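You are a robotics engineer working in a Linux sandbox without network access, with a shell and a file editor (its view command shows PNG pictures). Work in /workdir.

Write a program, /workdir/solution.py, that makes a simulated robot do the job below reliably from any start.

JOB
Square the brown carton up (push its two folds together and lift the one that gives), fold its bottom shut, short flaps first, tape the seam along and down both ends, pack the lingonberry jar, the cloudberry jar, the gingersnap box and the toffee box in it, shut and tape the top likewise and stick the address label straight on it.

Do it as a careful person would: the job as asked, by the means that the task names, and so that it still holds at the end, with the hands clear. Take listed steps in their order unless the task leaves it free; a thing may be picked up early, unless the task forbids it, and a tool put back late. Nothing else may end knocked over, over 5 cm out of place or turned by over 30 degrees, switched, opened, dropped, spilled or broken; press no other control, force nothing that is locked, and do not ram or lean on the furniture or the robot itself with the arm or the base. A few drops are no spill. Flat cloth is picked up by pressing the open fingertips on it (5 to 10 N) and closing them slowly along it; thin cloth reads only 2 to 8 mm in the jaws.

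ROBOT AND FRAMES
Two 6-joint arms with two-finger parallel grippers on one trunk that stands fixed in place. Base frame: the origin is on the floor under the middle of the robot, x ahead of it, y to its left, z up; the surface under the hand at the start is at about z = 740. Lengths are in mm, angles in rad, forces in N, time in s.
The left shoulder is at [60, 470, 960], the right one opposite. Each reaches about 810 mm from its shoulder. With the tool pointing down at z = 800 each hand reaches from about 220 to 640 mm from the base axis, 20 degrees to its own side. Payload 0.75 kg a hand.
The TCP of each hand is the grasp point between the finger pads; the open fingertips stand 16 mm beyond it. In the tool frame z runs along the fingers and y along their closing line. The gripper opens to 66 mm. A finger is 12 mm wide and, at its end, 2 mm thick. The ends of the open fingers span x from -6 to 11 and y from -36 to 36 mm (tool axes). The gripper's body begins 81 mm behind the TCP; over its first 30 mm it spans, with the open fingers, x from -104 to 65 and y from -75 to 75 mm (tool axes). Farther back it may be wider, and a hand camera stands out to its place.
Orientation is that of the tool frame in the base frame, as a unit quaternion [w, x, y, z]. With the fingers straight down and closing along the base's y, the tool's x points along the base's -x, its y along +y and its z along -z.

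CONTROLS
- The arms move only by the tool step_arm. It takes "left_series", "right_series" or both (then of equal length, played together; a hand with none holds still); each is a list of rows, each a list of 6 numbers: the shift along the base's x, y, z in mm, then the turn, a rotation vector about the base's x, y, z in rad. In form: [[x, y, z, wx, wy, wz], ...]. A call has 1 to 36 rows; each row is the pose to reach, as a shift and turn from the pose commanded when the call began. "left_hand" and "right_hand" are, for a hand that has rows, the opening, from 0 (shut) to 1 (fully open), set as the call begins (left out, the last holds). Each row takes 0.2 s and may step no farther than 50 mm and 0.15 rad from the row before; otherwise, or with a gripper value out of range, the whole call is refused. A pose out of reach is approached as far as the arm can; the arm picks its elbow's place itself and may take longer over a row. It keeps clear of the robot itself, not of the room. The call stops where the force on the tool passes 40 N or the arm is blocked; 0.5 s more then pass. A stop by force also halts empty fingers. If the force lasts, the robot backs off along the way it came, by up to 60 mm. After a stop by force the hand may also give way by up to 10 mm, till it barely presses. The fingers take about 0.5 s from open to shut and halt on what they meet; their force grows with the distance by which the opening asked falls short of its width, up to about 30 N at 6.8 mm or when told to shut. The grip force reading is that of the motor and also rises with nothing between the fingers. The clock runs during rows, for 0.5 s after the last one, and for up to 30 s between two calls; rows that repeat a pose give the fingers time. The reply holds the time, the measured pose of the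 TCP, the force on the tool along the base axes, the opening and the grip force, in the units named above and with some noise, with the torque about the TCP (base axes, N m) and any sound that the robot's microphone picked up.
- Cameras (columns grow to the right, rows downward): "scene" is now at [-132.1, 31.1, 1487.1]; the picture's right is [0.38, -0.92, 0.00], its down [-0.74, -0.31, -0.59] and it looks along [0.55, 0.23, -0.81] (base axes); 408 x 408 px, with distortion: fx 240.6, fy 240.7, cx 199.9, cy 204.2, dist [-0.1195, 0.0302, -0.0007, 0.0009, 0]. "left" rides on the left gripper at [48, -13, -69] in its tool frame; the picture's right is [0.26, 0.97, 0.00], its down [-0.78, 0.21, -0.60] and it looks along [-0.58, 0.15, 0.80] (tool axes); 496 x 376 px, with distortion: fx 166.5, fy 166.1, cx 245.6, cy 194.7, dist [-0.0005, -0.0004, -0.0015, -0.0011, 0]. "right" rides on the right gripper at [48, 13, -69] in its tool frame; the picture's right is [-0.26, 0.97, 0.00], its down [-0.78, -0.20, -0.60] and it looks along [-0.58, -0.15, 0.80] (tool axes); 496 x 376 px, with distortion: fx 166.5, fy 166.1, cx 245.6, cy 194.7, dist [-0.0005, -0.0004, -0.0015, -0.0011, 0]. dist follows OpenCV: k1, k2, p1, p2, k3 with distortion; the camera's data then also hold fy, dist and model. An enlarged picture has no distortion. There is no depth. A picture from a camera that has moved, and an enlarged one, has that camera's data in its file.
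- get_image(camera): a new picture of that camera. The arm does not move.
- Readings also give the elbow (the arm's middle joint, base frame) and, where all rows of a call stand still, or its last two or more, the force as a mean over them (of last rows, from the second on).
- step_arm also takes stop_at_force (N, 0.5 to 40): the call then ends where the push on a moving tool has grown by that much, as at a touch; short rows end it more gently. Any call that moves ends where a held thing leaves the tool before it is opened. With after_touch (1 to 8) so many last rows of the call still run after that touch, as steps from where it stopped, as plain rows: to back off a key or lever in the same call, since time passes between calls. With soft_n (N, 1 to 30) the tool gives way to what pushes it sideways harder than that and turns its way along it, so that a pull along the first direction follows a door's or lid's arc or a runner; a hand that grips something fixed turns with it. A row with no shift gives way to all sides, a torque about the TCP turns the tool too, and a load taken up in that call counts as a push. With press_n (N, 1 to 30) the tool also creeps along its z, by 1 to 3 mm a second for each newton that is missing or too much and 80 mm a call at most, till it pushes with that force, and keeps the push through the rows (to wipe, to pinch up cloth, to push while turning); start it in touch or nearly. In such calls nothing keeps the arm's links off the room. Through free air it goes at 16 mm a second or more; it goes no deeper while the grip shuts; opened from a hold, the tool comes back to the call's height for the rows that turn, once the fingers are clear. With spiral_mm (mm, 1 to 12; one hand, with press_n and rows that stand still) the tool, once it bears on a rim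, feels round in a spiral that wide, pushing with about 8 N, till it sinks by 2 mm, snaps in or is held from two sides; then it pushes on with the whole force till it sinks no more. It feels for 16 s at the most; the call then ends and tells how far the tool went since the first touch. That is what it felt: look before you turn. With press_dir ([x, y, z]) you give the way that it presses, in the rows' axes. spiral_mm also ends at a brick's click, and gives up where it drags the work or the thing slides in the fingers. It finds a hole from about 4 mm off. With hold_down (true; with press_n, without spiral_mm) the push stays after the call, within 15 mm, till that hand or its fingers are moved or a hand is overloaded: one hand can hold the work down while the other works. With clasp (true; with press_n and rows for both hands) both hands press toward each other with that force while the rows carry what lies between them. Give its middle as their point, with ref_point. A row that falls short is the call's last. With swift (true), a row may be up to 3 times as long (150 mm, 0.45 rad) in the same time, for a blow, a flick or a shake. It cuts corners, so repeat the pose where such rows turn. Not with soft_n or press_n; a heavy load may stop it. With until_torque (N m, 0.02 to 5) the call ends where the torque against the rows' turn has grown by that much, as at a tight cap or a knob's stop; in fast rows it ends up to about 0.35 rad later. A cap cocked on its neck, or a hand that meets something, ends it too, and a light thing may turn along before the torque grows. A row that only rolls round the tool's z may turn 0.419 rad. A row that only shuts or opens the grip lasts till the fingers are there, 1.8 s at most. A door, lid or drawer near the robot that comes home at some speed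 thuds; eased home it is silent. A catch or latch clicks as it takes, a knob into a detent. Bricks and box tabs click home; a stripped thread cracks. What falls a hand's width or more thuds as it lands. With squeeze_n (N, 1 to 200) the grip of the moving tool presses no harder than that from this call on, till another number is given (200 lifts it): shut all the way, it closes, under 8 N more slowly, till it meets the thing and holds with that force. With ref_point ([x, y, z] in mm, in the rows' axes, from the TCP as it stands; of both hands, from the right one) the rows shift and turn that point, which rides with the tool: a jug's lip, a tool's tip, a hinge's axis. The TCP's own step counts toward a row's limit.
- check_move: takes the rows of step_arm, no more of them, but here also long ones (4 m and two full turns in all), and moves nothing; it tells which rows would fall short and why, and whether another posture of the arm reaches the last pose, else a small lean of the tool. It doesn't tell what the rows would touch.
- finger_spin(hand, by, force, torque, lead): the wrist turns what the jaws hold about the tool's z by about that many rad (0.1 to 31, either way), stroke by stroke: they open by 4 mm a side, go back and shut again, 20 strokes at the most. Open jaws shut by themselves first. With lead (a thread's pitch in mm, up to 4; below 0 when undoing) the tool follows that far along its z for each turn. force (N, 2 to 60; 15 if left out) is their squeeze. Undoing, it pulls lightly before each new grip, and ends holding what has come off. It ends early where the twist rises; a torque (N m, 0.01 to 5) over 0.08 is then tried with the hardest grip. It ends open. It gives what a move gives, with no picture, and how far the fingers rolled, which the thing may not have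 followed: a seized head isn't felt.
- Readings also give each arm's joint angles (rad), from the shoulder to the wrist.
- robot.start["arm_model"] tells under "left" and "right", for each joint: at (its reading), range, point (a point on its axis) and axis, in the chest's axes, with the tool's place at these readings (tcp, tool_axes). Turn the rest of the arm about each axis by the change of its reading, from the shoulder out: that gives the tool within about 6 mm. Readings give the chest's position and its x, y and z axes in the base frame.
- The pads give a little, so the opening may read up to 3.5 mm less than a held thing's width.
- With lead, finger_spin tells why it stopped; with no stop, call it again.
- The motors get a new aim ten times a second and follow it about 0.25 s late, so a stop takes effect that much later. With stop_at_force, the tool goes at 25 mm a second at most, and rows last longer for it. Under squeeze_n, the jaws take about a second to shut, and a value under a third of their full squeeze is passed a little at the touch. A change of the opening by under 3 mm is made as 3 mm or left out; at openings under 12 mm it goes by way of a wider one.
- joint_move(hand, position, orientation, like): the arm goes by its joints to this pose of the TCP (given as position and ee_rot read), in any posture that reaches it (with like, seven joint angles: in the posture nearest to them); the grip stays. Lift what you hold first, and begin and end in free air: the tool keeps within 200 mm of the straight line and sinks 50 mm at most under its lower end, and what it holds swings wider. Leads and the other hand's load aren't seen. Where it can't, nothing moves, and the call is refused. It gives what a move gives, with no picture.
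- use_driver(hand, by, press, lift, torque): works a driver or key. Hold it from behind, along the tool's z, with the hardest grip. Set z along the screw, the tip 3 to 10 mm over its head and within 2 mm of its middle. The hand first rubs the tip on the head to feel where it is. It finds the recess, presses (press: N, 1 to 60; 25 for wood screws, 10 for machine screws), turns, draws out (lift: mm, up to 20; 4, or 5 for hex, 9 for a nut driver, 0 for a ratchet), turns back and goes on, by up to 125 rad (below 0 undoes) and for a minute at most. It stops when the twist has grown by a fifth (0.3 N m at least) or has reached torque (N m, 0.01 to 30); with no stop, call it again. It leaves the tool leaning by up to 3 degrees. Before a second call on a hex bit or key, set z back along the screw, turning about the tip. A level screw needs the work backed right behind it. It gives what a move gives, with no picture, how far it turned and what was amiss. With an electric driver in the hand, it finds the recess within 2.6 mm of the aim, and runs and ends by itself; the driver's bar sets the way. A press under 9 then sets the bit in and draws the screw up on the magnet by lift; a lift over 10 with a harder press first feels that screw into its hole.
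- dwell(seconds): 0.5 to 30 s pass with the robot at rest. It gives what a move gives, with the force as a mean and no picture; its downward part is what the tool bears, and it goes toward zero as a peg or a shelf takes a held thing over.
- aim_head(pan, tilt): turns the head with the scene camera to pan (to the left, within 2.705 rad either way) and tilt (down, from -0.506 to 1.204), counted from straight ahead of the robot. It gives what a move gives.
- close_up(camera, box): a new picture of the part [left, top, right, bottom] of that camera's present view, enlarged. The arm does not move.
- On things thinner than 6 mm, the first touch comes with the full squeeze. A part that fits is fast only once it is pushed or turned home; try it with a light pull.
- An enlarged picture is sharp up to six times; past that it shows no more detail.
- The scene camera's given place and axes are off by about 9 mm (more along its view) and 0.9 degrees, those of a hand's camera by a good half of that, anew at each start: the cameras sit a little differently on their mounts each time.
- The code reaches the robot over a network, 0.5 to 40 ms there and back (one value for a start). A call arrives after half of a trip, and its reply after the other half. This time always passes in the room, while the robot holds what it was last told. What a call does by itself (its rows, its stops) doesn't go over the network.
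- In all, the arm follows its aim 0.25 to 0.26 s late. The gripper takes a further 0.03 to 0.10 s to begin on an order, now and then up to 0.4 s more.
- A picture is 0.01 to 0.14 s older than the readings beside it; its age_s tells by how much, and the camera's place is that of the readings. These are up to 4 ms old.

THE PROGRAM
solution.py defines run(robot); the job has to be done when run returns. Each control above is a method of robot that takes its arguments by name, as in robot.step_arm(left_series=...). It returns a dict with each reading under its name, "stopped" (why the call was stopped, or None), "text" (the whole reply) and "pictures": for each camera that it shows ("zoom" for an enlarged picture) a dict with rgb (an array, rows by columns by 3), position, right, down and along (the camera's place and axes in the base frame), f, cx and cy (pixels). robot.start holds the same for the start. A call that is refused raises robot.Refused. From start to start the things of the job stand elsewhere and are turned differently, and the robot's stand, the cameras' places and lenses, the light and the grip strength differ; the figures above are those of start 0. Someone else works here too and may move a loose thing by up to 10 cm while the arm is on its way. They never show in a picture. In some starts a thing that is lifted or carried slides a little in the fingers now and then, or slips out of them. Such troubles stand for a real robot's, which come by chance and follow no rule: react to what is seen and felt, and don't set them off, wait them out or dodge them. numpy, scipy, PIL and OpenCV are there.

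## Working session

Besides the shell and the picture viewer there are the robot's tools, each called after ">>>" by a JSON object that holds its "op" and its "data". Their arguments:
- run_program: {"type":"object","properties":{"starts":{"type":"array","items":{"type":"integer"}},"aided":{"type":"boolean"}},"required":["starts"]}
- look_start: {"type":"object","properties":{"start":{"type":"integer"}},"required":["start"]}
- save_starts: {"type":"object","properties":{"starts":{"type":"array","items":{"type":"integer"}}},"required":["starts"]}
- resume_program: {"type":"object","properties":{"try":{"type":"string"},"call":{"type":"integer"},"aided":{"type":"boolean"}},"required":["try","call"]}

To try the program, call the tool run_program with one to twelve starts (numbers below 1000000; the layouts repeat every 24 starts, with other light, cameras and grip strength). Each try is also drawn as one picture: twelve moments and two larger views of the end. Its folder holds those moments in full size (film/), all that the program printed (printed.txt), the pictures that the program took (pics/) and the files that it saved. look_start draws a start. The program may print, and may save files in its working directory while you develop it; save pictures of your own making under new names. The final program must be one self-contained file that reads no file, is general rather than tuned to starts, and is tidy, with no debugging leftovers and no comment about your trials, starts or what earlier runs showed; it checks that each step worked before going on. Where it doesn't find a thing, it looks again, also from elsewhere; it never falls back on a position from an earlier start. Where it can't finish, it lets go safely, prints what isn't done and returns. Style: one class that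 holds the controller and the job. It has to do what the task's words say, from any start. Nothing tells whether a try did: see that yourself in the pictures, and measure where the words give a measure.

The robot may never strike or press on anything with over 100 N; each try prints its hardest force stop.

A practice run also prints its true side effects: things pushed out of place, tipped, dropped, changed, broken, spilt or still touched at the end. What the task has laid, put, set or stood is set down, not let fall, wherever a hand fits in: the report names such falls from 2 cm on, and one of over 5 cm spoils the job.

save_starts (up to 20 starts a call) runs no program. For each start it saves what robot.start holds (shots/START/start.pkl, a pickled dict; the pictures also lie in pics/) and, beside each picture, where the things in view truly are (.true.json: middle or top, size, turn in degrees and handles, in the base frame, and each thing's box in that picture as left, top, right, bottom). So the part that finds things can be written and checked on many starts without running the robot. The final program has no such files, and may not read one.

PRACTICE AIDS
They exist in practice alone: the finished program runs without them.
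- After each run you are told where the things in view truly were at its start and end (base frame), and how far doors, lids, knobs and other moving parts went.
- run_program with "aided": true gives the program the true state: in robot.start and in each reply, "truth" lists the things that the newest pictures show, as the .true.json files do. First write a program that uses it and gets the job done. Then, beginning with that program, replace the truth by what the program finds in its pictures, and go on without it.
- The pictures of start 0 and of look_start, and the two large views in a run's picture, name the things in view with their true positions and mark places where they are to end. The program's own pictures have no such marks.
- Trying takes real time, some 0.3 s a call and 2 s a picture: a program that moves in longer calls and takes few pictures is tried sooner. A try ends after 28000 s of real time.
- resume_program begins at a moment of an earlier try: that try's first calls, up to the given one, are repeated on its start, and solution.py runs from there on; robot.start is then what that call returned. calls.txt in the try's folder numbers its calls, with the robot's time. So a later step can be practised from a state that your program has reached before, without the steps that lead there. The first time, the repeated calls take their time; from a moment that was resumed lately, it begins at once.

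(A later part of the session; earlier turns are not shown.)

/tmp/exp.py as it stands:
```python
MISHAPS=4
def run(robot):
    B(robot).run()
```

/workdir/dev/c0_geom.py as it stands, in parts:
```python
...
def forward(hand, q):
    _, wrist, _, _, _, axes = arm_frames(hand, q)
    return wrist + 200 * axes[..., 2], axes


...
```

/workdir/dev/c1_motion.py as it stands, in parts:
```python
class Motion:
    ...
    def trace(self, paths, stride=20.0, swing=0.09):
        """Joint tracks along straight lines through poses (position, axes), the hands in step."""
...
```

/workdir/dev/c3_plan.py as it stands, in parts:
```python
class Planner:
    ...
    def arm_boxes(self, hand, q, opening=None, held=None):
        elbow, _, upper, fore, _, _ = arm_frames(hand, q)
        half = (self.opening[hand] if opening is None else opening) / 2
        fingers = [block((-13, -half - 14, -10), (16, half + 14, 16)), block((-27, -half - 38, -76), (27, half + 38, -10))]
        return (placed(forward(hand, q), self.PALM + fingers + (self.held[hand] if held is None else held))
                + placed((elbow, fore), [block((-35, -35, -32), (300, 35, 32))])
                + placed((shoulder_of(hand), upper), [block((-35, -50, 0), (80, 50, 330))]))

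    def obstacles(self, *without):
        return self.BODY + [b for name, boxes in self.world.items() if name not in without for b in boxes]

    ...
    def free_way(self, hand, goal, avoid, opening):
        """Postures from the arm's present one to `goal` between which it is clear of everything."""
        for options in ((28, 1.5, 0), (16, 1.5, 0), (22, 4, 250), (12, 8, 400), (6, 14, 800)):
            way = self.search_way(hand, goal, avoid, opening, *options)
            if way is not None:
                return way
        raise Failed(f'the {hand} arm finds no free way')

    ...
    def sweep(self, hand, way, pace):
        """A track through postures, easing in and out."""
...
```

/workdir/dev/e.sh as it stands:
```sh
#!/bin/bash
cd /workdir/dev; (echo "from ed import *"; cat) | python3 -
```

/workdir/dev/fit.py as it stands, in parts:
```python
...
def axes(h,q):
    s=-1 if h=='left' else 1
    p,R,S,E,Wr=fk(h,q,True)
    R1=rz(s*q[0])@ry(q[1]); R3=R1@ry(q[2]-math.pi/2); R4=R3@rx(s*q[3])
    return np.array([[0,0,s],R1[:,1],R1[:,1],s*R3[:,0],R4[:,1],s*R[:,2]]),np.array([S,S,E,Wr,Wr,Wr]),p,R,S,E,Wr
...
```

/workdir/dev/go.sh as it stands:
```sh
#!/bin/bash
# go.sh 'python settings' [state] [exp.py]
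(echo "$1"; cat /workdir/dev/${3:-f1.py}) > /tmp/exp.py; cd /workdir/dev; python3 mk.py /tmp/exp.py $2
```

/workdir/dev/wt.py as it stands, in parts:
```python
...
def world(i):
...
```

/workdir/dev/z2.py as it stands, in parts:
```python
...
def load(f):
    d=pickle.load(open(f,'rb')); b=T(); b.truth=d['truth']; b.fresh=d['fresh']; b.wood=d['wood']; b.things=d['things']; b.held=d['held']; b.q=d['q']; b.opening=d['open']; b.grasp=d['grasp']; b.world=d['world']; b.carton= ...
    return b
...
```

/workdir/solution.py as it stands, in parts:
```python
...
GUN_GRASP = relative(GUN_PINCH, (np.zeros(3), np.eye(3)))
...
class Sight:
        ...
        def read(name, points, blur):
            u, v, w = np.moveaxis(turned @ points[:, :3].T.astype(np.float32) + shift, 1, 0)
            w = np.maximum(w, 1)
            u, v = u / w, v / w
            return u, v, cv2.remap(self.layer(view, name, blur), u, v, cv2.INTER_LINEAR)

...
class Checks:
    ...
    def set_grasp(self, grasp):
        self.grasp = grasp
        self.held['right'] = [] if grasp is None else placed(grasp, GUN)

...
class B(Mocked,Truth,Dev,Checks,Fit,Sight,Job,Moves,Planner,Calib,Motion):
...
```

View /workdir/pics/m.png

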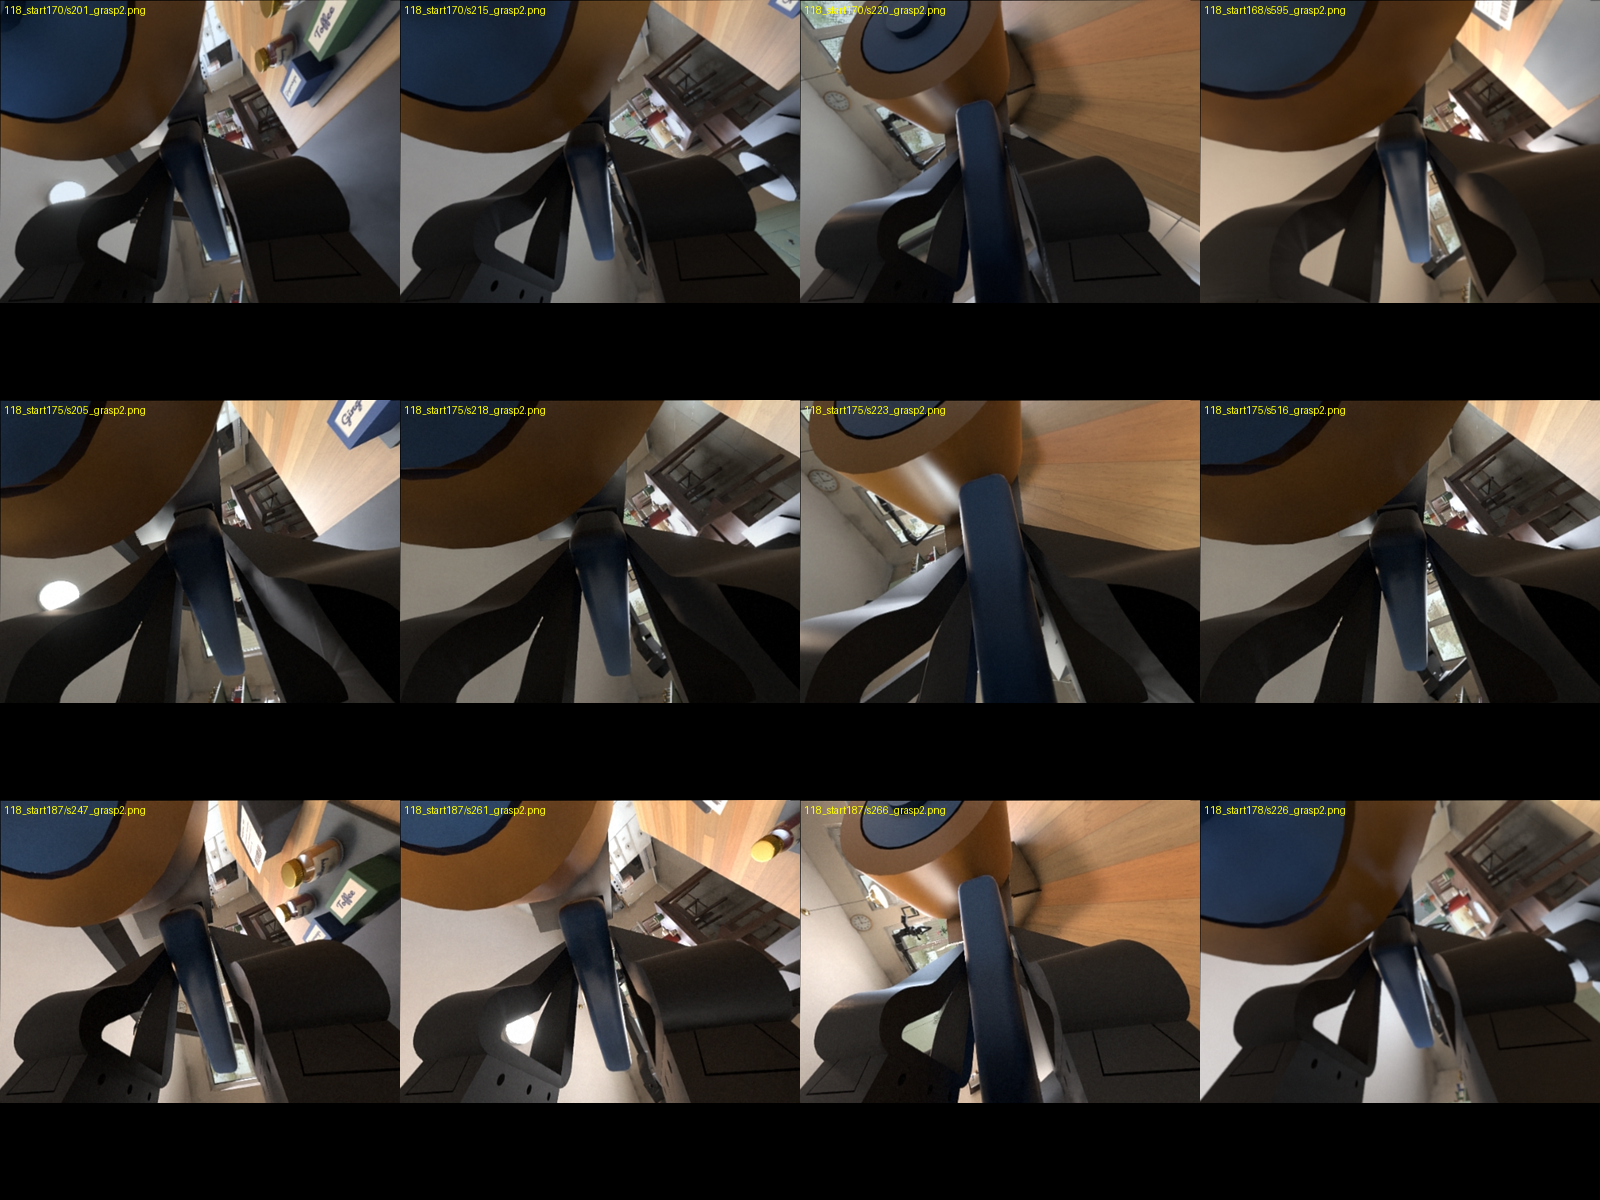

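```bash
cd /workdir/dev; cat c3_plan.py; sed -n 1,40p c4_shape.py
```

```text
class Planner:
    BODY = [block((-300, -640, 0), (178, 640, 838))] + [block((-90, y - 110, 800), (147, y + 110, 1000)) for y in (-470, 470)]
    PALM = [block((-38, -76, -101), (19, 76, -76)), block((-115, -22, -141), (-38, 22, -95)),
            block((19, -30, -92), (65, 30, -72)), block((-32, -38, -137), (24, 38, -101)),
            block((-28, -30, -225), (28, 30, -137))]
    FOREARM = [block((-30, -32, -28), (290, 32, 28))]
    PALM_SKIN, FOREARM_SKIN = skin(PALM, 26), skin(FOREARM, 45)

    # -------------------------------------------------------------- planning

    @staticmethod
    def finger_points(opening):
        """Points on the fingers, and which of them belong to the tips."""
        points = []
        for z in (16, 4, -8, -21, -34, -48, -62, -76):
            low, high = np.interp(z, (-57, 16), (-27, -2)), np.interp(z, (-57, 16), (27, 11))
            for y in (opening / 2, min(76, opening / 2 + 3 + 0.466 * (16 - z))):
                points += [(x, s * y, z) for x in (low, high) for s in (1, -1)]
        points = np.array(points)
        return points, points[:, 2] > -25

    def arm_boxes(self, hand, q, opening=None, held=None):
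        elbow, _, upper, fore, _, _ = arm_frames(hand, q)
        half = (self.opening[hand] if opening is None else opening) / 2
        fingers = [block((-13, -half - 14, -10), (16, half + 14, 16)), block((-27, -half - 38, -76), (27, half + 38, -10))]
        return (placed(forward(hand, q), self.PALM + fingers + (self.held[hand] if held is None else held))
                + placed((elbow, fore), [block((-35, -35, -32), (300, 35, 32))])
                + placed((shoulder_of(hand), upper), [block((-35, -50, 0), (80, 50, 330))]))

    def obstacles(self, *without):
        return self.BODY + [b for name, boxes in self.world.items() if name not in without for b in boxes]

    def clearance(self, hand, track, avoid, touch=None, opening=None, held=None):
        """The arm's least distance from the boxes and the table at each posture.
        With `touch`, the fingertips and what they hold may meet those boxes and the table."""
        elbow, wrist, upper, fore, _, axes = arm_frames(hand, np.asarray(track))
        ahead = np.cross(upper[..., 1], UP)
        fingers, tips = self.finger_points(self.opening[hand] if opening is None else opening)
        held = self.held[hand] if held is None else held
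        ends = np.concatenate([fingers[tips]] + ([skin(held, 24)] if held else []))
        turned = np.swapaxes(axes, 1, 2)
        origin = (wrist + 200 * axes[..., 2])[:, None]
        body = origin + np.concatenate([fingers[~tips], self.PALM_SKIN]) @ turned
        ends = origin + ends @ turned
        forearm = elbow[:, None] + self.FOREARM_SKIN @ np.swapaxes(fore, 1, 2)
        strict = avoid + list(touch or ())
        least = np.min([gaps(body, strict), gaps(forearm, strict), body[..., 2].min(axis=1) - TABLE,
                        gaps(ends, avoid), np.einsum('ij,ij->i', wrist - shoulder_of(hand), ahead) - 70], axis=0)
        edges = rims(avoid)                                 # a sheet may pass between the points on the arm
        edges = edges[edges[:, 2] > TABLE + 50]
        if len(edges):
            least = np.min([least, gaps((edges - origin) @ axes, self.PALM), gaps((edges - elbow[:, None]) @ fore, self.FOREARM)], axis=0)
        if hand == 'right' and self.grasp and held:         # the gun would swivel in a steep hand
            least = np.minimum(least, 300 * (0.66 - np.abs(axes[:, 2, 2])))
        return least if touch is not None else np.minimum(least, ends[..., 2].min(axis=1) - TABLE)

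    def rate(self, paths, avoid, touch=None, openings=None, held=None, beat=-np.inf, bends=None, kink=-1.0):
        """How well the hands can follow their poses: the least room (mm) to limits and obstacles, and the tracks.
        The wrists have to stay bent by `kink`."""
        openings, held, score, tracks = openings or {}, held or {}, 40.0, {}
        options = {}
        for hand, poses in subdivide(paths, 30, 0.17).items():
            options[hand] = []
            for bend in (bends[hand],) if bends else (1, -1):
                track, room = inverse(hand, *poses, bend)
                room = room.min() - 60 * max(0.0, np.abs(np.diff(track, axis=0)).max() - 0.5) - 4 * (bend < 0)
                room = min(room, 80 * (np.abs(track[:, 4]).min() - kink))
                options[hand].append((room, bend, track))
            score = min(score, max(options[hand])[0])
        for hand, found in options.items():
            if score <= beat:
                return score, None
            tracks[hand] = max(found)[2]
            score = min(score, self.clearance(hand, tracks[hand], avoid, touch, openings.get(hand), held.get(hand)).min())
        if len(tracks) == 2 and score > beat:
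            for k in np.unique(np.linspace(0, len(tracks['left']) - 1, 6).astype(int)):
                right = self.arm_boxes('right', tracks['right'][k], openings.get('right'), held.get('right'))
                score = min(score, 12 + self.clearance('left', tracks['left'][k:k + 1], [], right, openings.get('left'), []).min())
        return score, tracks

    def choose(self, variants, avoid, touch=None, enough=20.0, beat=-np.inf, **options):
        """The best of (key, paths) pairs, or the first with enough room: its room, key, paths and tracks.
        Hands that don't depend on each other come with their own (key, path) pairs; a tuple holds groups of variants."""
        best = (beat, None, None, None)
        if isinstance(variants, tuple):
            for group in variants:
                if best[0] < enough:
                    best = max(best, self.choose(group, avoid, touch, enough, best[0], **options), key=lambda b: b[0])
            return best
        if isinstance(variants, dict):
            found = {}
            for hand, own in variants.items():
                found[hand] = self.choose(((key, {hand: path}) for key, path in own), avoid, touch, enough, beat, **options)
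                if found[hand][2] is None:
                    return best
            variants = [({h: f[1] for h, f in found.items()}, {h: f[2][h] for h, f in found.items()})]
        for key, paths in variants:
            score, tracks = self.rate(paths, avoid, touch, beat=best[0] + 0.5, **options)
            if score > best[0] + 0.5:
                best = (score, key, paths, tracks)
                if score >= enough:
                    break
        return best

    def free_way(self, hand, goal, avoid, opening):
        """Postures from the arm's present one to `goal` between which it is clear of everything."""
        for options in ((28, 1.5, 0), (16, 1.5, 0), (22, 4, 250), (12, 8, 400), (6, 14, 800)):
            way = self.search_way(hand, goal, avoid, opening, *options)
            if way is not None:
                return way
        raise Failed(f'the {hand} arm finds no free way')

    def search_way(self, hand, goal, avoid, opening, margin, give, tries):
        start = self.aim[hand]
        ends = self.clearance(hand, [start, goal], avoid, opening=opening)
        ends = np.minimum(np.maximum(ends - give, np.minimum(ends - 1.5, 1)), margin)
        tips = forward(hand, np.array([start, goal]))[0]

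        def clear(a, b):
            way = np.linspace(a, b, 2 + int(np.abs((b - a) * (1.3, 1.3, 1, 0.5, 0.6, 0.4)).sum() / 0.04))
            away = np.linalg.norm(forward(hand, way)[0][:, None] - tips, axis=2)
            need = np.minimum((ends + np.maximum(away - 15, 0) * margin / 200).min(axis=1), margin)
            for part in (slice(None, None, 5), slice(None)):
                if (self.clearance(hand, way[part], avoid, opening=opening) < need[part]).any():
                    return False
            return True

        def exits(q):
            """Postures just above or behind one."""
            pose, found = forward(hand, q), [q]
            for up, back in ((50, 0), (0, 60), (60, 60), (130, 0), (130, 90), (220, 40)):
                near, room = inverse(hand, *raised(backed(pose, back), up), np.sign(q[4]))
                if room > 0 and np.abs(near - q).max() < 1.2:
                    found.append(near)
            found += [q + vec(0, -lift, 0, 0, 0, 0) for lift in (0.2, 0.45, 0.8) if q[1] - lift > -1.2]
            return [e for e in found if e is q or clear(q, e)]

        def length(way):
            return np.abs(np.diff(way, axis=0) * (1.3, 1.3, 1, 0.5, 0.6, 0.5)).max(axis=1).sum() + 0.03 * len(way)

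        def nearest(tree, q):
            return tree[np.argmin(np.linalg.norm((np.array([branch[-1] for branch in tree]) - q) * (1.3, 1.3, 1, 0.5, 0.6, 0.4), axis=1))]

        if clear(start, goal):
            return [goal]
        first, last = exits(start), exits(goal)
        for way in sorted(([start, a, b, goal] for a in first for b in last), key=length):
            if clear(way[1], way[2]):
                return way[1:]
        random = np.random.default_rng(tries)
        trees = [[start, q] for q in first], [[goal, q] for q in last]
        for attempt in range(tries):
            own, other = trees[attempt % 2], trees[1 - attempt % 2]
            target = (start + goal) / 2 + vec(0, -0.35, -0.2, 0, 0, 0) + random.normal(size=6) * (0.5, 0.35, 0.45, 1, 0.9, 0.6)
            target = np.clip(target, JOINT_RANGE[:, 0] + 0.2, JOINT_RANGE[:, 1] - 0.2)
            branch = nearest(own, target)
            q = branch[-1] + (target - branch[-1]) * min(1, 0.6 / length([branch[-1], target]))
            if clear(branch[-1], q):
                own.append(branch + [q])
                if clear(q, nearest(other, q)[-1]):
                    way = (own[-1] + nearest(other, q)[::-1])[::1 - 2 * (attempt % 2)]
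                    kept = [0]
                    while kept[-1] < len(way) - 1:
                        kept.append(next(k for k in range(len(way) - 1, 0, -1) if k == kept[-1] + 1 or clear(way[kept[-1]], way[k])))
                    return [way[k] for k in kept[1:]]
        return None

    def sweep(self, hand, way, pace):
        """A track through postures, easing in and out."""
        way = np.array([self.aim[hand], *way])
        fine = np.concatenate([way[:1]] + [np.linspace(a, b, 25)[1:] for a, b in zip(way, way[1:])])
        p, r = forward(hand, fine)
        steps = np.max([np.linalg.norm(np.diff(p, axis=0), axis=1) / 42, np.abs(np.diff(fine, axis=0)).max(axis=1) / 0.14,
                        np.linalg.norm(turn_of(r[1:] @ np.swapaxes(r[:-1], 1, 2)), axis=1) / 0.125], axis=0)
        rows = np.r_[0, np.cumsum(steps + 1e-6)] / pace
        marks = np.r_[np.linspace(0, rows[-1], math.ceil(rows[-1]) + 1)[1:-1], rows[-1] - min(0.3, rows[-1] / 3), rows[-1]]
        return list(np.column_stack([np.interp(marks, rows, fine[:, j]) for j in range(6)]))

    def travel(self, goals, grips=None, pace=1.0, without=()):
        """Go to joint angles through free air, both arms at once where they keep clear of each other."""
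        grips, avoid = grips or {}, self.obstacles(*without)
        widths = {**self.opening, **grips}
        if len(goals) == 2:
            tracks = {h: self.sweep(h, self.free_way(h, q, avoid, widths[h]), pace) for h, q in goals.items()}
            pairs = [[t[min(k, len(t) - 1)] for t in (tracks['left'], tracks['right'])]
                     for k in range(max(len(t) for t in tracks.values()))]
            apart = [self.clearance('left', [a], self.arm_boxes('right', b), opening=66)[0] for a, b in pairs]
            bent = all(np.abs(np.array(t)[:, 4]).min() > 0.1 for t in tracks.values())
            if bent and min(apart) >= min(25, apart[0] - 2, apart[-1] - 2) and self.play(tracks, grips):
                return self.arrive(*goals)
        for hand in sorted(goals, key=lambda h: SIDE[h] * forward(h, goals[h])[0][1]):
            others = avoid + self.arm_boxes(OTHER[hand], self.aim[OTHER[hand]])
            for _ in range(3):
                track = self.sweep(hand, self.free_way(hand, goals[hand], others, widths[hand]), pace)
                if self.swing(hand, track, {hand: grips[hand]} if hand in grips else None):
                    break
                self.resync(hand)
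            else:
                raise Failed(f'the {hand} arm does not get through')
            self.arrive(hand)

    def swing(self, hand, track, grips):
        """Play a track, and leap where the wrist changes the side to which it is bent."""
        bends = np.array(track)[:, 4] * np.sign(self.aim[hand][4])
        if bends.min() >= 0:
            return self.play({hand: track}, grips)
        change = int(np.argmax(bends < 0))
        before = max((k + 1 for k in range(change) if bends[k] > 0.22), default=0)
        after = next((k for k in range(change, len(track)) if abs(bends[k]) > 0.22), len(track) - 1)
        if before and not self.play({hand: track[:before]}, grips):
            return False
        reached = self.leap(hand, track[after:after + 4])
        return reached is not None and self.swing(hand, track[after + reached:], grips)

    def arrive(self, *hands):
        for hand in hands:
            if not self.held[hand]:
                self.take_in(hand, 0.8 if np.linalg.norm(self.lag(hand)) > 3 else 0.25)

    def posture(self, hand, pose):
        (q, room), (flipped, other) = inverse(hand, *pose, 1), inverse(hand, *pose, -1)
        if max(room, other) < -11:
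            raise Failed(f'the {hand} hand cannot reach {np.round(pose[0])}')
        return q if room > min(0, other - 8) else flipped

    def park(self, *hands, pace=1.0):
        goals = {h: self.posture(h, (vec(300, -520 * SIDE[h], 1090), DOWN)) for h in hands}
        goals = {h: q for h, q in goals.items() if np.abs(q - self.aim[h]).max() > 0.05}
        self.travel(goals, pace=pace)


CARD = 3.5
SIZES = dict(zip(ITEMS, (vec(85, 50, 40), vec(70, 45, 35), vec(52, 52, 66), vec(52, 52, 66))))
SIDES = ('near', 'right', 'far', 'left')
LONG, SHORT = (0, 2), (1, 3)                # the flaps by their sides
END = 103.5                                 # from the carton's middle to the outside of an end wall
BOTTOM_UP, UPRIGHT = 175.0, 105.5           # height of the shut end above the table
ROLLER, ROLLER_RADIUS = vec(141.5, -50.5, 0), 12.0
FIRST, LAST = 158.0, -168.0                 # where the roller begins and ends on the carton's outline
SPLAYED = vec(-58, 0, -58, 0)                # where the flaps rest while the carton is packed
ASTRIDE = 58.0                              # the opening of the hand that folds the bottom's first long flap
CLASPING = {'left': 0, 'right': 40}          # the openings of the hands that clasp the carton
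HOLDING = 40.0                              # the opening of the hand that holds the taped flaps down, clear of the creases
TAPING = {'left': 1, 'right': -1}           # the sides to which the wrists are bent
FLAT = 12.0                                 # the lean up to which the carton counts as flat
DIPS = (75, 60, 48, 88)                     # at which the left hand may take an item
ROLLS = (0, 9, -9, 18, -18, 25, -25)        # how far it may be rolled to reach a box; it can lift one at the first three
GAPE = 12.0                                 # how much wider than an item the hand opens
HANDLE = 22.0                               # the width of the tape gun's handle
LABEL = vec(76, 114)
LABEL_PLACE = -26.0                         # how far from the seam its middle goes
LABEL_PINCH = 14.0                          # how far the fingertips reach onto it
GUN_HEIGHT = 29.0                           # of its middle plane when it lies on its side
GUN = [block((-153, -29, -18), (-14, -7, 18)), block((-14, -16, -27), (94, 33, 29)), block((16, -46, -27), (64, 63, 29)),
       block((-2, -34, -27), (82, 51, 29)), block((70, -45, -29), (135, -20, 29)), block((128, -63, -29), (154, -26, 29))]
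GUN_PINCH = (vec(-38, -18, -4), tool(180))  # the hand on the handle, its camera toward the nose
GUN_GRASP = relative(GUN_PINCH, (np.zeros(3), np.eye(3)))


def lying_carton(x, y, yaw, lean=90.0, shut=False):
    """The carton on a long wall whose middle is at x, y; its `upper` end faces the robot."""
    floor = (vec(x, y, TABLE), rz(yaw))
    return {'floor': floor, 'frame': within(floor, (vec(70 * cos(lean), 0, CARD + 70 * sin(lean)), rx(90))), 'lean': lean,
            'upper': np.zeros(4), 'lower': np.full(4, 90.0 * shut), 'top': None}


def yaw_of(frame):
    return bearing(frame[1][:, 0])
```

```bash
cd /workdir/dev; cat > z10.py <<'EOF'
import sys,pickle,glob,numpy as np
from c0_geom import *
np.set_printoptions(precision=1,suppress=True)
for s in sys.argv[1:]:
    D=sorted(glob.glob('/workdir/runs/*_start'+s))[-1]; T=pickle.load(open(D+'/trace.pkl','rb'))
    G=[int(l.split()[0]) for l in open(D+'/log.txt') if ' grasp ' in l]; G=sorted(set(G)); print('##',s,G)
    for a,b in [(G[0],G[1]),(G[3],G[4])]:
        for t in T:
            if a-1<=t['n']<=b and t['right']['moved'] or t['name']=='joint_move' and a<=t['n']<=b:
                p,R=forward('right',t['right']['q']); print(t['n'],t['name'][:5],'%.1f'%t['t'],np.degrees(t['right']['q']).round().astype(int),p.round(),'xz %.2f'%R[2,0],'zz %.2f'%R[2,2])
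        print()
EOF
python3 z10.py 170 187
```

```text
## 170 [161, 170, 201, 215, 220]
160 step_ 304.7 [-26  21 116  53  90 127] [ 381. -448.  919.] xz -0.01 zz -0.41
162 step_ 313.6 [-35  13 101  40  13 110] [ 537. -770. 1005.] xz 0.76 zz -0.56
163 joint 315.2 [-27   9 105  -4 -13 118] [ 578. -725. 1096.] xz 0.40 zz -0.17
164 step_ 322.2 [ -7  32 116 -57 -69  91] [ 570. -372.  926.] xz -0.43 zz -0.03

214 step_ 415.1 [  96   20   89   81  -60 -134] [ 170.   89. 1121.] xz -0.43 zz -0.03
216 step_ 420.1 [ 62  13  90  79 -14 -65] [ 393.   43. 1130.] xz -0.96 zz -0.19
217 joint 421.4 [ 40  11  95  74  13 -15] [ 479.  -56. 1090.] xz -0.43 zz -0.34
218 step_ 429.2 [-13   5 107  60  83 112] [ 438. -382. 1037.] xz 0.62 zz -0.50
219 step_ 432.9 [-28  18 120  55  88 125] [ 376. -451.  921.] xz 0.03 zz -0.41

## 187 [201, 214, 247, 261, 266, 274, 282]
200 step_ 349.0 [-29  15 126  50  90 122] [ 332. -447.  920.] xz -0.00 zz -0.41
202 step_ 357.2 [-49  13 104  71  16 103] [ 464. -857. 1001.] xz 0.86 zz -0.51
207 step_ 359.4 [-44  14 106  38 -19 105] [ 452. -901. 1040.] xz 0.73 zz -0.25
208 step_ 366.5 [ -8  30 120 -55 -70  89] [ 558. -388.  927.] xz -0.43 zz -0.03

260 step_ 461.6 [  97   26   77   90  -68 -144] [ 179.   97. 1123.] xz -0.42 zz -0.08
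262 step_ 466.8 [ 52  14  93  79 -13 -47] [ 465.  -16. 1092.] xz -0.85 zz -0.26
263 joint 468.1 [ 32   9 101  74  12  -2] [ 519. -131. 1068.] xz -0.21 zz -0.39
264 step_ 475.8 [-25  -6 122  63  84 121] [ 386. -425. 1040.] xz 0.48 zz -0.45
265 step_ 478.8 [-34  10 135  62  82 116] [ 341. -448.  921.] xz 0.12 zz -0.39
```

```bash
cd /workdir/dev; cat wt.py | head -30; cat > z11.py <<'EOF'
import sys,pickle,glob,time,runpy,numpy as np
g=runpy.run_path('/workdir/solution.py'); globals().update({k:v for k,v in g.items() if not k.startswith('__')})
class R:
    Refused=KeyError
    start=pickle.load(open('/workdir/shots/0/start.pkl','rb'))
for D in sorted(sum([glob.glob('/workdir/runs/'+a) for a in sys.argv[1:]],[])):
    L=open(D+'/log.txt').read().splitlines(); n=[int(l.split()[1]) for l in L if l.startswith('==') and ' tape ' in l]
    if not n: continue
    T=pickle.load(open(D+'/trace.pkl','rb')); b=B(R()); b.__dict__.update(pickle.load(open(D+'/at%03d.pkl'%n[0],'rb')))
    G=sorted(set(int(l.split()[0]) for l in L if ' grasp ' in l))
    if len(G)<5: continue
    q=lambda k:[t for t in T if t['n']<=k][-1]['right']['aim']
    b.set_grasp(GUN_GRASP); del b.world['gun']; b.opening['right']=22; out=[]
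    first=next(t for t in T if t['n']>G[0] and t['right']['aim'][4]<-0.8)['right']['aim']
    for a,c in ((q(G[0]),first),(q(G[3]),q(G[4]))):
        b.aim['right']=a; t=time.time()
        try: way=b.free_way('right',c,b.obstacles()+b.arm_boxes('left',b.aim['left']),22)
        except Failed: out.append('FAILED'); continue
        Rr=forward('right',np.array(b.sweep('right',way,0.6)))[1]; k=np.argmax(np.abs(Rr[:,2,2]))
        up=np.abs(Rr[:,2,2])[Rr[:,2,0]>0.3]
        out.append('%d pts %3d rows zz %.2f (xz %.2f) noseup %.2f %.1fs'%(len(way),len(Rr),Rr[k,2,2],Rr[k,2,0],up.max() if len(up) else 0,time.time()-t))
    print(D[-12:],' | '.join(out),flush=True)
EOF
python3 z11.py '118_*'; ./e.sh <<'EOF'
sub('c3_plan.py',"""        if hand == 'right' and self.grasp and held:         # the gun would swivel in a steep hand
            least = np.minimum(least, 300 * (0.66 - np.abs(axes[:, 2, 2])))""","""        if hand == 'right' and self.grasp and held:         # the gun would swivel in a steep hand, above all with its nose up
            least = np.minimum(least, 300 * (0.52 - np.abs(axes[:, 2, 2]) - 0.15 * np.maximum(axes[:, 2, 0] - 0.2, 0)))""")
EOF
./go.sh 'MISHAPS=4'; python3 z11.py '118_*'
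```

```text
"""truth worlds for offline planning"""
import runpy,sys,json,pickle,glob,subprocess
import numpy as np
src=''.join(open(f).read() for f in sorted(glob.glob('/workdir/dev/c[0-9]*.py')))
import re
exec(compile(src,'src','exec'))
np.set_printoptions(precision=1, suppress=True, linewidth=170)
Off=type('Off',tuple(globals()[c] for c in re.findall(r'^class (\w+):',src,re.M)[::-1]),{})
LEAF={0:(175,116,318,117),1:(241,96,385,83),2:(185,92,325,71),3:(218,71,362,50),4:(215,94,357,80),5:(216,85,357,86),6:(218,64,358,80),7:(234,104,378,84),8:(233,55,372,90),9:(215,87,357,89),10:(210,107,348,81),11:(184,105,322,122),12:(172,100,307,128),13:(255,103,395,77),14:(176,52,318,75),15:(217,113,355,96),16:(253,88,394,98),17:(215,107,355,103),18:(162,81,302,63),19:(166,85,306,104),20:(230,78,370,80),21:(250,52,395,53),22:(235,82,376,101),23:(172,65,312,78)}
def truth(i):
    th={}
    for c in('scene','left','right'):
        for t in json.load(open(f'/workdir/shots/{i}/pics/000_{c}.true.json'))['things']: th[t['name'].replace('brown carton ','').replace('brown ','')]=t
    f=glob.glob(f'/workdir/runs/*_start{96+i}/survey.pkl')
    if f: th.update(pickle.load(open(f[0],'rb'))['truth'])
    return th
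def world(i):
    T=truth(i); b=Off(); b.world={}; b.things={}; b.wood={}; b.grasp=None; b.opening=dict.fromkeys(HANDS,66.); b.held={h:[] for h in HANDS}; b.T=T
    fr=lambda t:(vec(*t['centre']),rz(t['yaw']))
    b.set_thing('board',fr(T['preserve board']))
    for k in ITEMS: b.set_thing(k,fr(T[k]))
    l=T['address label']; b.set_thing('label',fr(l))
    c=T.get('carton') or {'centre':[T['inside top']['centre'][0]+45,T['inside top']['centre'][1],742],'yaw':T['inside top']['yaw']}; b.c0=c
    g=T.get('blue tape gun') or {'centre':[c['centre'][0]+25,c['centre'][1]-365,769],'yaw':5}; b.gun=fr(g); b.set_thing('gun',b.gun)
    if i in LEAF:
        u=LEAF[i]; p,q=vec(900-3*u[1],700-3*u[0],TABLE),vec(900-3*u[3],700-3*u[2],TABLE)
    else: p,q=vec(c['centre'][0]+235,c['centre'][1]+170,TABLE),vec(c['centre'][0]+235,c['centre'][1]-250,TABLE)
    b.world['leaflet']=placed(((p+q)/2,rz(bearing(q-p))@rx(-15)),[block((-215,0,0),(215,20,280))])
    return b
def diag(b,paths,touch=None,openings={},held={},without=()):
118_start168 3 pts  72 rows zz -0.53 (xz 0.84) noseup 0.53 1.7s | 3 pts  84 rows zz -0.53 (xz 0.85) noseup 0.53 0.4s
118_start170 3 pts  75 rows zz -0.58 (xz 0.80) noseup 0.58 1.9s | 3 pts  83 rows zz -0.53 (xz 0.85) noseup 0.53 0.3s
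118_start171 3 pts  74 rows zz -0.57 (xz 0.76) noseup 0.57 1.3s | 3 pts  83 rows zz -0.55 (xz 0.83) noseup 0.55 0.3s
118_start175 2 pts  85 rows zz -0.52 (xz 0.41) noseup 0.52 1.3s | 3 pts  88 rows zz -0.59 (xz 0.80) noseup 0.59 1.0s
118_start178 3 pts  76 rows zz -0.56 (xz 0.79) noseup 0.56 1.1s | 2 pts  97 rows zz -0.51 (xz 0.77) noseup 0.51 1.5s
118_start179 3 pts  75 rows zz -0.49 (xz 0.86) noseup 0.49 2.0s | 3 pts  87 rows zz -0.42 (xz 0.61) noseup 0.42 0.4s
118_start185 4 pts  96 rows zz -0.43 (xz 0.85) noseup 0.43 1.9s | 3 pts  86 rows zz -0.55 (xz 0.83) noseup 0.55 1.6s
118_start186 3 pts  67 rows zz -0.61 (xz 0.80) noseup 0.61 0.9s | 3 pts  85 rows zz -0.46 (xz 0.81) noseup 0.46 0.4s
118_start187 3 pts  72 rows zz -0.51 (xz 0.86) noseup 0.51 1.9s | 3 pts  80 rows zz -0.51 (xz 0.86) noseup 0.51 0.3s
118_start189 3 pts  74 rows zz -0.56 (xz 0.77) noseup 0.56 1.4s | 3 pts  81 rows zz -0.52 (xz 0.85) noseup 0.52 0.2s
118_start168 4 pts  85 rows zz -0.41 (xz 0.00) noseup 0.34 1.6s | 2 pts  79 rows zz -0.41 (xz -0.00) noseup 0.36 2.3s
118_start170 3 pts  85 rows zz -0.39 (xz 0.07) noseup 0.33 2.0s | 2 pts  79 rows zz -0.41 (xz 0.03) noseup 0.37 2.2s
118_start171 4 pts  89 rows zz -0.39 (xz 0.07) noseup 0.33 1.7s | 3 pts  85 rows zz -0.41 (xz 0.06) noseup 0.40 1.8s
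118_start175 4 pts  92 rows zz -0.40 (xz 0.07) noseup 0.36 1.8s | 4 pts  82 rows zz -0.41 (xz 0.18) noseup 0.41 1.9s
118_start178 4 pts  92 rows zz -0.39 (xz 0.07) noseup 0.34 1.8s | 3 pts  81 rows zz -0.41 (xz 0.14) noseup 0.40 1.4s
118_start179 5 pts  86 rows zz -0.41 (xz 0.18) noseup 0.41 1.5s | 2 pts  80 rows zz -0.41 (xz 0.01) noseup 0.36 2.2s
118_start185 4 pts  93 rows zz -0.40 (xz 0.07) noseup 0.36 1.8s | 4 pts 102 rows zz -0.44 (xz -0.41) noseup 0.36 1.5s
118_start186 3 pts  70 rows zz -0.41 (xz 0.10) noseup 0.39 1.4s | 3 pts  79 rows zz -0.42 (xz 0.27) noseup 0.42 1.2s
118_start187 4 pts  88 rows zz -0.39 (xz 0.07) noseup 0.32 2.1s | 2 pts  78 rows zz -0.39 (xz 0.12) noseup 0.36 2.5s
118_start189 4 pts  71 rows zz -0.42 (xz 0.16) noseup 0.40 1.5s | 2 pts  80 rows zz -0.41 (xz -0.00) noseup 0.39 1.5s
```

```bash
cd /workdir/dev; sed -n 30,50p wt.py; sed -n '/def carrying_room/,$p' c4_shape.py | head -150; grep -n "^    def \|^def " c4_shape.py | tr '\n' ' ' | sed 's/    def //g' | cut -c1-3000
```

```text
def diag(b,paths,touch=None,openings={},held={},without=()):
    out=[]; tr={}
    for h,poses in subdivide(paths,30,.17).items():
        o=[inverse(h,*poses,bd) for bd in(1,-1)]; k=int(o[1][1].min()-4>o[0][1].min()); q,room=o[k]; tr[h]=q; j=room.argmin()
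        s='%s%s room %.0f@%d/%d q%s'%(h[0],'+-'[k],room.min(),j,len(room),np.degrees(q[j]).round().astype(int))
        for n,bx in [('body',b.BODY),('table',[])]+[(n,v) for n,v in b.world.items() if n not in without]:
            c=b.clearance(h,q,bx,[] if touch is not None else None,openings.get(h),held.get(h))
            t=b.clearance(h,q,[],[] if touch is not None else None,openings.get(h),held.get(h))
            if c.min()<20 and (n=='table' or c.min()<t.min()): s+=' %s %.0f@%d'%(n[:6],c.min(),c.argmin())
        if touch: c=b.clearance(h,q,[],touch,openings.get(h),held.get(h)); s+=' touch %.0f@%d'%(c.min(),c.argmin())
        out.append(s)
    if len(tr)==2:
        c=[b.clearance('left',[tr['left'][k]],[],b.arm_boxes('right',tr['right'][k],openings.get('right'),held.get('right')),openings.get('left'),[])[0] for k in range(len(tr['left']))]
        out.append('arms %.0f@%d'%(min(c),np.argmin(c)))
    return ' | '.join(out)
    def carrying_room(self, carton, goal):
        """The room on the way to a goal; the carton needn't keep farther from anything than it is now."""
        frames = carried(carton, goal['frame'], 12)
        return min(self.foot_room(carton, frames[1:]) + max(5, 15 - self.foot_room(carton, frames[:1])), self.foot_room(goal, frames[-1:]) + 5)

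    @staticmethod
    def best_of(candidates, tests, enough, least=-12.0):
        """The first candidate that has enough room in all tests, else the one with the most: its room and itself."""
        best = (least, None)
        for candidate in candidates:
            room = np.inf
            for test in tests:
                room = min(room, test(candidate, best[0] + 1))
                if room <= best[0] + 1.5:
                    break
            else:
                best = (room, candidate)
                if room >= enough:
                    break
        return best

    def room_for(self, ways, opening, beat, without=(), **options):
        room, _, paths, _ = self.choose(ways, self.obstacles('carton', *without), [], 12, beat, openings=for_both(opening), **options)
        return room if paths else -np.inf

    def rolling_room(self, carton, goal, beat):
        return self.room_for(self.clasp_ways(carton, goal), CLASPING, beat, kink=0.4)

    def standing_place(self, lying, top, beat=-12.0):
        """Where a lying carton can be stood up."""
        y, yaw = lying['floor'][0][1], yaw_of(lying['floor'])
        if self.room_for(self.pinch_ways(lying, lying), 30, beat) < beat:
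            return -np.inf, None
        places = (standing_carton(u, v, w, top) for w in (yaw, -90) for v in (y, y + 40, y - 40) for u in (330, 300, 360, 275))
        return self.best_of(places, [lambda c, b: self.carrying_room(lying, c), lambda c, b: self.room_for(self.pinch_ways(lying, c), 30, max(b, beat))], 7)

    def turning_place(self, lying, top, beat=-12.0):
        """Where a lying carton can be turned to, so that a hand gets between it and the robot to stand it up."""
        def turned(goal, shift):
            return {**lying, **lying_carton(*(lying['floor'][0] + shift * rz((yaw + goal) / 2)[:, 0])[:2], goal, lying['lean'], top == UPRIGHT)}

        yaw = yaw_of(lying['floor'])
        least = min(self.foot_room(lying, [lying['frame']]), 12)
        places = (turned(goal, shift) for shift in (0, 30, 60, -30, 90) for goal in (-45, -55, -35, -65) if goal > yaw + 5)
        return self.best_of(places, [
            lambda c, b: self.foot_room(lying, [between(lying['frame'], c['frame'], t) for t in (0.3, 0.6, 1)]) - least + 10,
            lambda c, b: self.standing_place(c, top, max(b, beat))[0],
            lambda c, b: self.room_for(self.turn_ways(lying, c), 0, max(b, beat))], 7, beat)

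    def squaring_place(self, flat):
        """Where there is room to square the flat carton up, best also to stand it up, and how far to shove it."""
        x, y = within(flat['floor'], (vec(70, 0, 0), np.eye(3)))[0][:2]
        yaw = yaw_of(flat['floor'])
        moves = sorted(itertools.product(range(310, 491, 20), range(-160, 161, 20), {-90, -80, -70, -100, yaw}),
                       key=lambda m: math.hypot(m[0] - 440, m[1], 2 * (m[2] - yaw), 2 * (m[2] + 80)))
        places = [lying_carton(u - 70 * cos(w), y + v - 70 * sin(w), w, flat['lean']) for u, v, w in moves]
        least = min(self.foot_room(flat, [flat['frame']]) - 1, 8)
        places = [flat] + [c for c in places if self.foot_room(flat, [between(flat['frame'], c['frame'], t) for t in (0.3, 0.6, 1)]) >= least]
        tests = [lambda c, b: self.room_for(self.square_ways(*c), 0, b),
                 lambda c, b: np.inf if c[0] is flat else self.room_for(self.drag_ways(flat, c[0]), 66, b),
                 lambda c, b: self.foot_room(squared(*c), [squared(*c, 25)['frame']]),
                 lambda c, b: self.standing_place(squared(*c, 60), BOTTOM_UP, b)[0],
                 lambda c, b: self.standing_place(squared(*c, 15), BOTTOM_UP, b)[0]]
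        best = self.best_of(((c, shove) for c in places if c['floor'][0][0] > 400 for shove in (45, 0, 80)), tests, 7, 4)
        if best[1] is None:
            tests[-2:] = [lambda c, b: max(place(squared(*c), BOTTOM_UP, b)[0] for place in (self.standing_place, self.turning_place))]
            best = self.best_of(((c, shove) for c in places for shove in (45, 0, 80)), tests, 6, -8)
        return best

    def lying_place(self, carton, beat=-12.0):
        """Where the carton, its bottom taped, can be rolled over and then stood up."""
        y = carton['floor'][0][1]
        places = (lying_carton(u, y + v, w, shut=True) for w in (-70, -85) for v in (-30, 0, -70) for u in (420, 400, 445, 380, 470))
        return self.best_of(places, [
            lambda c, b: self.foot_room(carton, carried(carton, (c['frame'][0], c['frame'][1] @ rx(180)), 16)[1:]) + 5,
            lambda c, b: self.rolling_room(carton, c, max(b, beat)),
            lambda c, b: self.standing_place(c, UPRIGHT, max(b, beat) - 3)[0] + 3], 10)

    def working_place(self, top):
        """Where the hands have room to shut and tape the carton."""
        gone = ITEMS if top == UPRIGHT else ()
        free = self.obstacles('carton', 'gun', *gone)
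        grips = {'left': 66, 'right': 22}
        shut = lambda c: {**c, 'upper': np.full(4, 90.0)}
        opened = lambda c: {**c, 'upper': SPLAYED * (top == UPRIGHT)}
        tests = [lambda c, b: self.foot_room(c, [c['frame']]) + 5,
                 lambda c, b: self.room_for(self.pinch_ways(c, c), 30, b - 5) + 5,
                 lambda c, b: self.last_end_way(shut(c), GUN_GRASP, free, min(b, 14))[0],
                 lambda c, b: self.room_for(self.short_flap_ways(c), 66, b - 5, gone) + 5,
                 lambda c, b: max(self.second_flap_rooms(opened(c), gone).values()) + 5,
                 lambda c, b: self.room_for(self.first_flap_ways(opened(c), gone), 50, b - 5, gone) + 5,
                 lambda c, b: self.choose(self.first_end_ways(shut(c), GUN_GRASP), free, carton_boxes(shut(c)), 20, b, openings=grips,
                                          held={'right': placed(GUN_GRASP, GUN)}, bends=TAPING)[0]]
        if top == BOTTOM_UP:
            tests.append(lambda c, b: self.lying_place(shut(c), b - 5)[0] + 5)
        else:
            tests.append(lambda c, b: self.room_for(self.splay_ways(c), 0, b - 5) + 5)
        spots = sorted(itertools.product(range(300, 421, 20), range(-220, -39, 20), (-42, -50, -58, -66)),
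                       key=lambda s: math.hypot(s[0] - 360, s[1] + 130, 4 * (s[2] + 50)))
        return self.best_of((standing_carton(*s, top) for s in spots), tests, 11 if top == BOTTOM_UP else 5.5)

    def item_in_hand(self, name, dip):
        return placed(relative(self.item_grasp(name, dip), (np.zeros(3), np.eye(3))), [block(-SIZES[name] / 2, SIZES[name] / 2)])

    def ways_in(self, name):
        """For each dip of the right hand that leaves it about the most room in the carton: the item's place and the path."""
        sides = [b for (_, part), b in carton_panels(self.carton).items() if part != 'lower']
        found = {dip: self.choose(self.packing_ways(name, dip), self.obstacles('carton', name) + sides, [], 6, bends={'right': 1},
                                  openings={'right': SIZES[name][1] + 8}, held={'right': [] if 'jar' in name else self.item_in_hand(name, dip)})
                 for dip in (78, 85, 70, 62)}
        least = min(4, max(f[0] for f in found.values()) - 1)
        return {dip: (f[1], f[2]['right']) for dip, f in found.items() if f[0] >= least}

    def item_room(self, hand, name, frame, dips, beat=-np.inf, rolls=(0,)):
        return self.choose(self.item_ways(hand, name, frame, dips, rolls), self.obstacles(name), [], 6, beat,
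                           openings={hand: SIZES[name][1] + GAPE}, bends={hand: 1})

    def free_places(self, name, spots, apart, yaws=(-90, -65, -115, -40)):
        """The item's frames at those spots where it stands firmly, on the table or on the board, and apart from other things."""
        half, others = SIZES[name] / 2, self.obstacles(name, 'board')
        for (x, y), yaw in itertools.product(spots, (0,) if 'jar' in name else yaws):
            points = vec(x, y, TABLE + 4) + skin([block(-half * (1, 1, 0), half * (1, 1, 0))], 30) @ rz(yaw).T
            beside = gaps(points[:, None], self.world['board']).min() > 10
            if beside or gaps((points[:, None] + vec(x, y, TABLE + 4)) / 2, self.world['board']).max() < -3.9:
                if gaps((points + 15 * UP)[None], others, 100.0)[0] > apart:
                    yield vec(x, y, TABLE + 8 * (not beside) + half[2]), rz(yaw)

    def passing_place(self, name, left, right):
        """Where the left hand can set an item down for the right hand to take it, each at one of its dips."""
        spots = sorted(itertools.product(range(240, 481, 15), range(-210, 151, 15)), key=lambda p: math.hypot(p[0] - 300, p[1]))
        return self.best_of(self.free_places(name, spots, 18), [lambda f, b: self.item_room('right', name, f, right, b)[0],
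                                                                lambda f, b: self.item_room('left', name, f, left, b)[0]], 6)

    def drawn_place(self, name):
        """Where a box can be slid to sideways, so that the left hand needn't be rolled to take it."""
        position, axes = frame = self.things[name]
        spots = [(position + side * shift * axes[:, 1])[:2] for shift in (20, 32, 44, 56) for side in (1, -1)]
        places = (p for p in self.free_places(name, spots, 14, [yaw_of(frame)]) if abs(p[0][2] - position[2]) < 3)
        return self.best_of(places, [lambda f, b: self.item_room('left', name, f, DIPS, b)[0]], 6)

    def spare_place(self, name, dips):
        """Where the left hand can set an item down out of everything's way."""
        start = self.things[name][0]
        spots = sorted(itertools.product(range(270, 511, 20), range(120, 601, 20)), key=lambda p: math.dist(p, start[:2]))
        return self.best_of(self.free_places(name, spots, 75), [lambda f, b: self.item_room('left', name, f, dips, b)[0]], 6)
30:def lying_carton(x, y, yaw, lean=90.0, shut=False): 37:def yaw_of(frame): 41:def squared(flat, shove, slide=35.0): 46:def item_boxes(name, frame): 53:def standing_carton(x, y, yaw, top, upper=(0, 0, 0, 0), lean=90.0): 59:def carton_panels(carton): 75:def carton_boxes(carton, *without): 80:def on_floor(carton, poses): 85:def lifted(poses, by): 89:def facing(hand, dip, skew=0.0, roll=0.0): 94:def carried(carton, goal, lift): 101:def outline(top, way): 110:def leading(axes, normal, spots): 115:def span(frames, carton): 126:at_fold(hand, lean, squeeze, shove, across, dip, skew): 144:on_flat(hand, x, dip, skew): 148:at_short_flap(hand, top, angle, skew): 158:at_long_flap(hand, top, angle, radius, side, skew, dip, inside=False): 171:astride(hand, top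, angle, radius, side, skew, dip): 180:on_top(top, height, x, y, skew, dip): 185:at_seam(grasp, top, way, lean, off=0.0, y=0.0, tilt=0.0): 192:cutting(self, grasp, top): 197:at_end_wall(hand, frame, gap, roll, tilt): 210:ways_of_each(carton, keys, poses): 218:drag_ways(self, carton, goal): 226:square_ways(self, carton, shove): 234:short_flap_ways(self, carton): 238:long_flap_path(self, carton, hand, side, skew, dip, x=0.0): 246:astride_path(self, carton, hand, side, skew, dip): 252:long_flap_ways(self, carton, hand, side): 256:second_flap_rooms(self, carton, without=()): 260:first_flap_ways(self, carton, without=()): 275:splay_ways(self, carton): 281:first_end_ways(self, carton, grasp): 288:last_end_way(self, carton, grasp, avoid, beat=-np.inf): 309:pinch_ways(self, carton, goal): 323:turn_ways(self, carton, goal): 333:clasp_ways(self, carton, goal): 347:gun_ways(gun, grasp=GUN_GRASP): 357:gun_ways_back(self, gun): 366:item_grasp(name, dip): 370:item_ways(self, hand, name, frame, dips, rolls): 380:packing_ways(self, name, dip): 395:label_grasp(skew, dip, roll): 399:peel_ways(self, label): 407:laying_way(self, key, shift=0.0, twist=0.0): 418:on_label(x, skew, dip): 421:wipe_ways(self): 427:foot_room(self, carton, frames, without=()): 431:carrying_room(self, carton, goal): 437:best_of(candidates, tests, enough, least=-12.0): 452:room_for(self, ways, opening, beat, without=(), **options): 456:rolling_room(self, carton, goal, beat): 459:standing_place(self, lying, top, beat=-12.0): 467:turning_place(self, lying, top, beat=-12.0): 480:squaring_place(self, flat): 500:lying_place(self, carton, beat=-12.0): 509:working_place(self, top): 532:item_in_hand(self, name, dip): 535:ways_in(self, name): 544:item_room(self, hand, name, frame, dips, beat=-np.inf, rolls=(0,)): 548:free_places(self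, name, spots, apart, yaws=(-90, -65, -115, -40)): 558:passing_place(self, name, left, right): 564:drawn_place(self, name): 571:spare_place(self, name, dips): 
```

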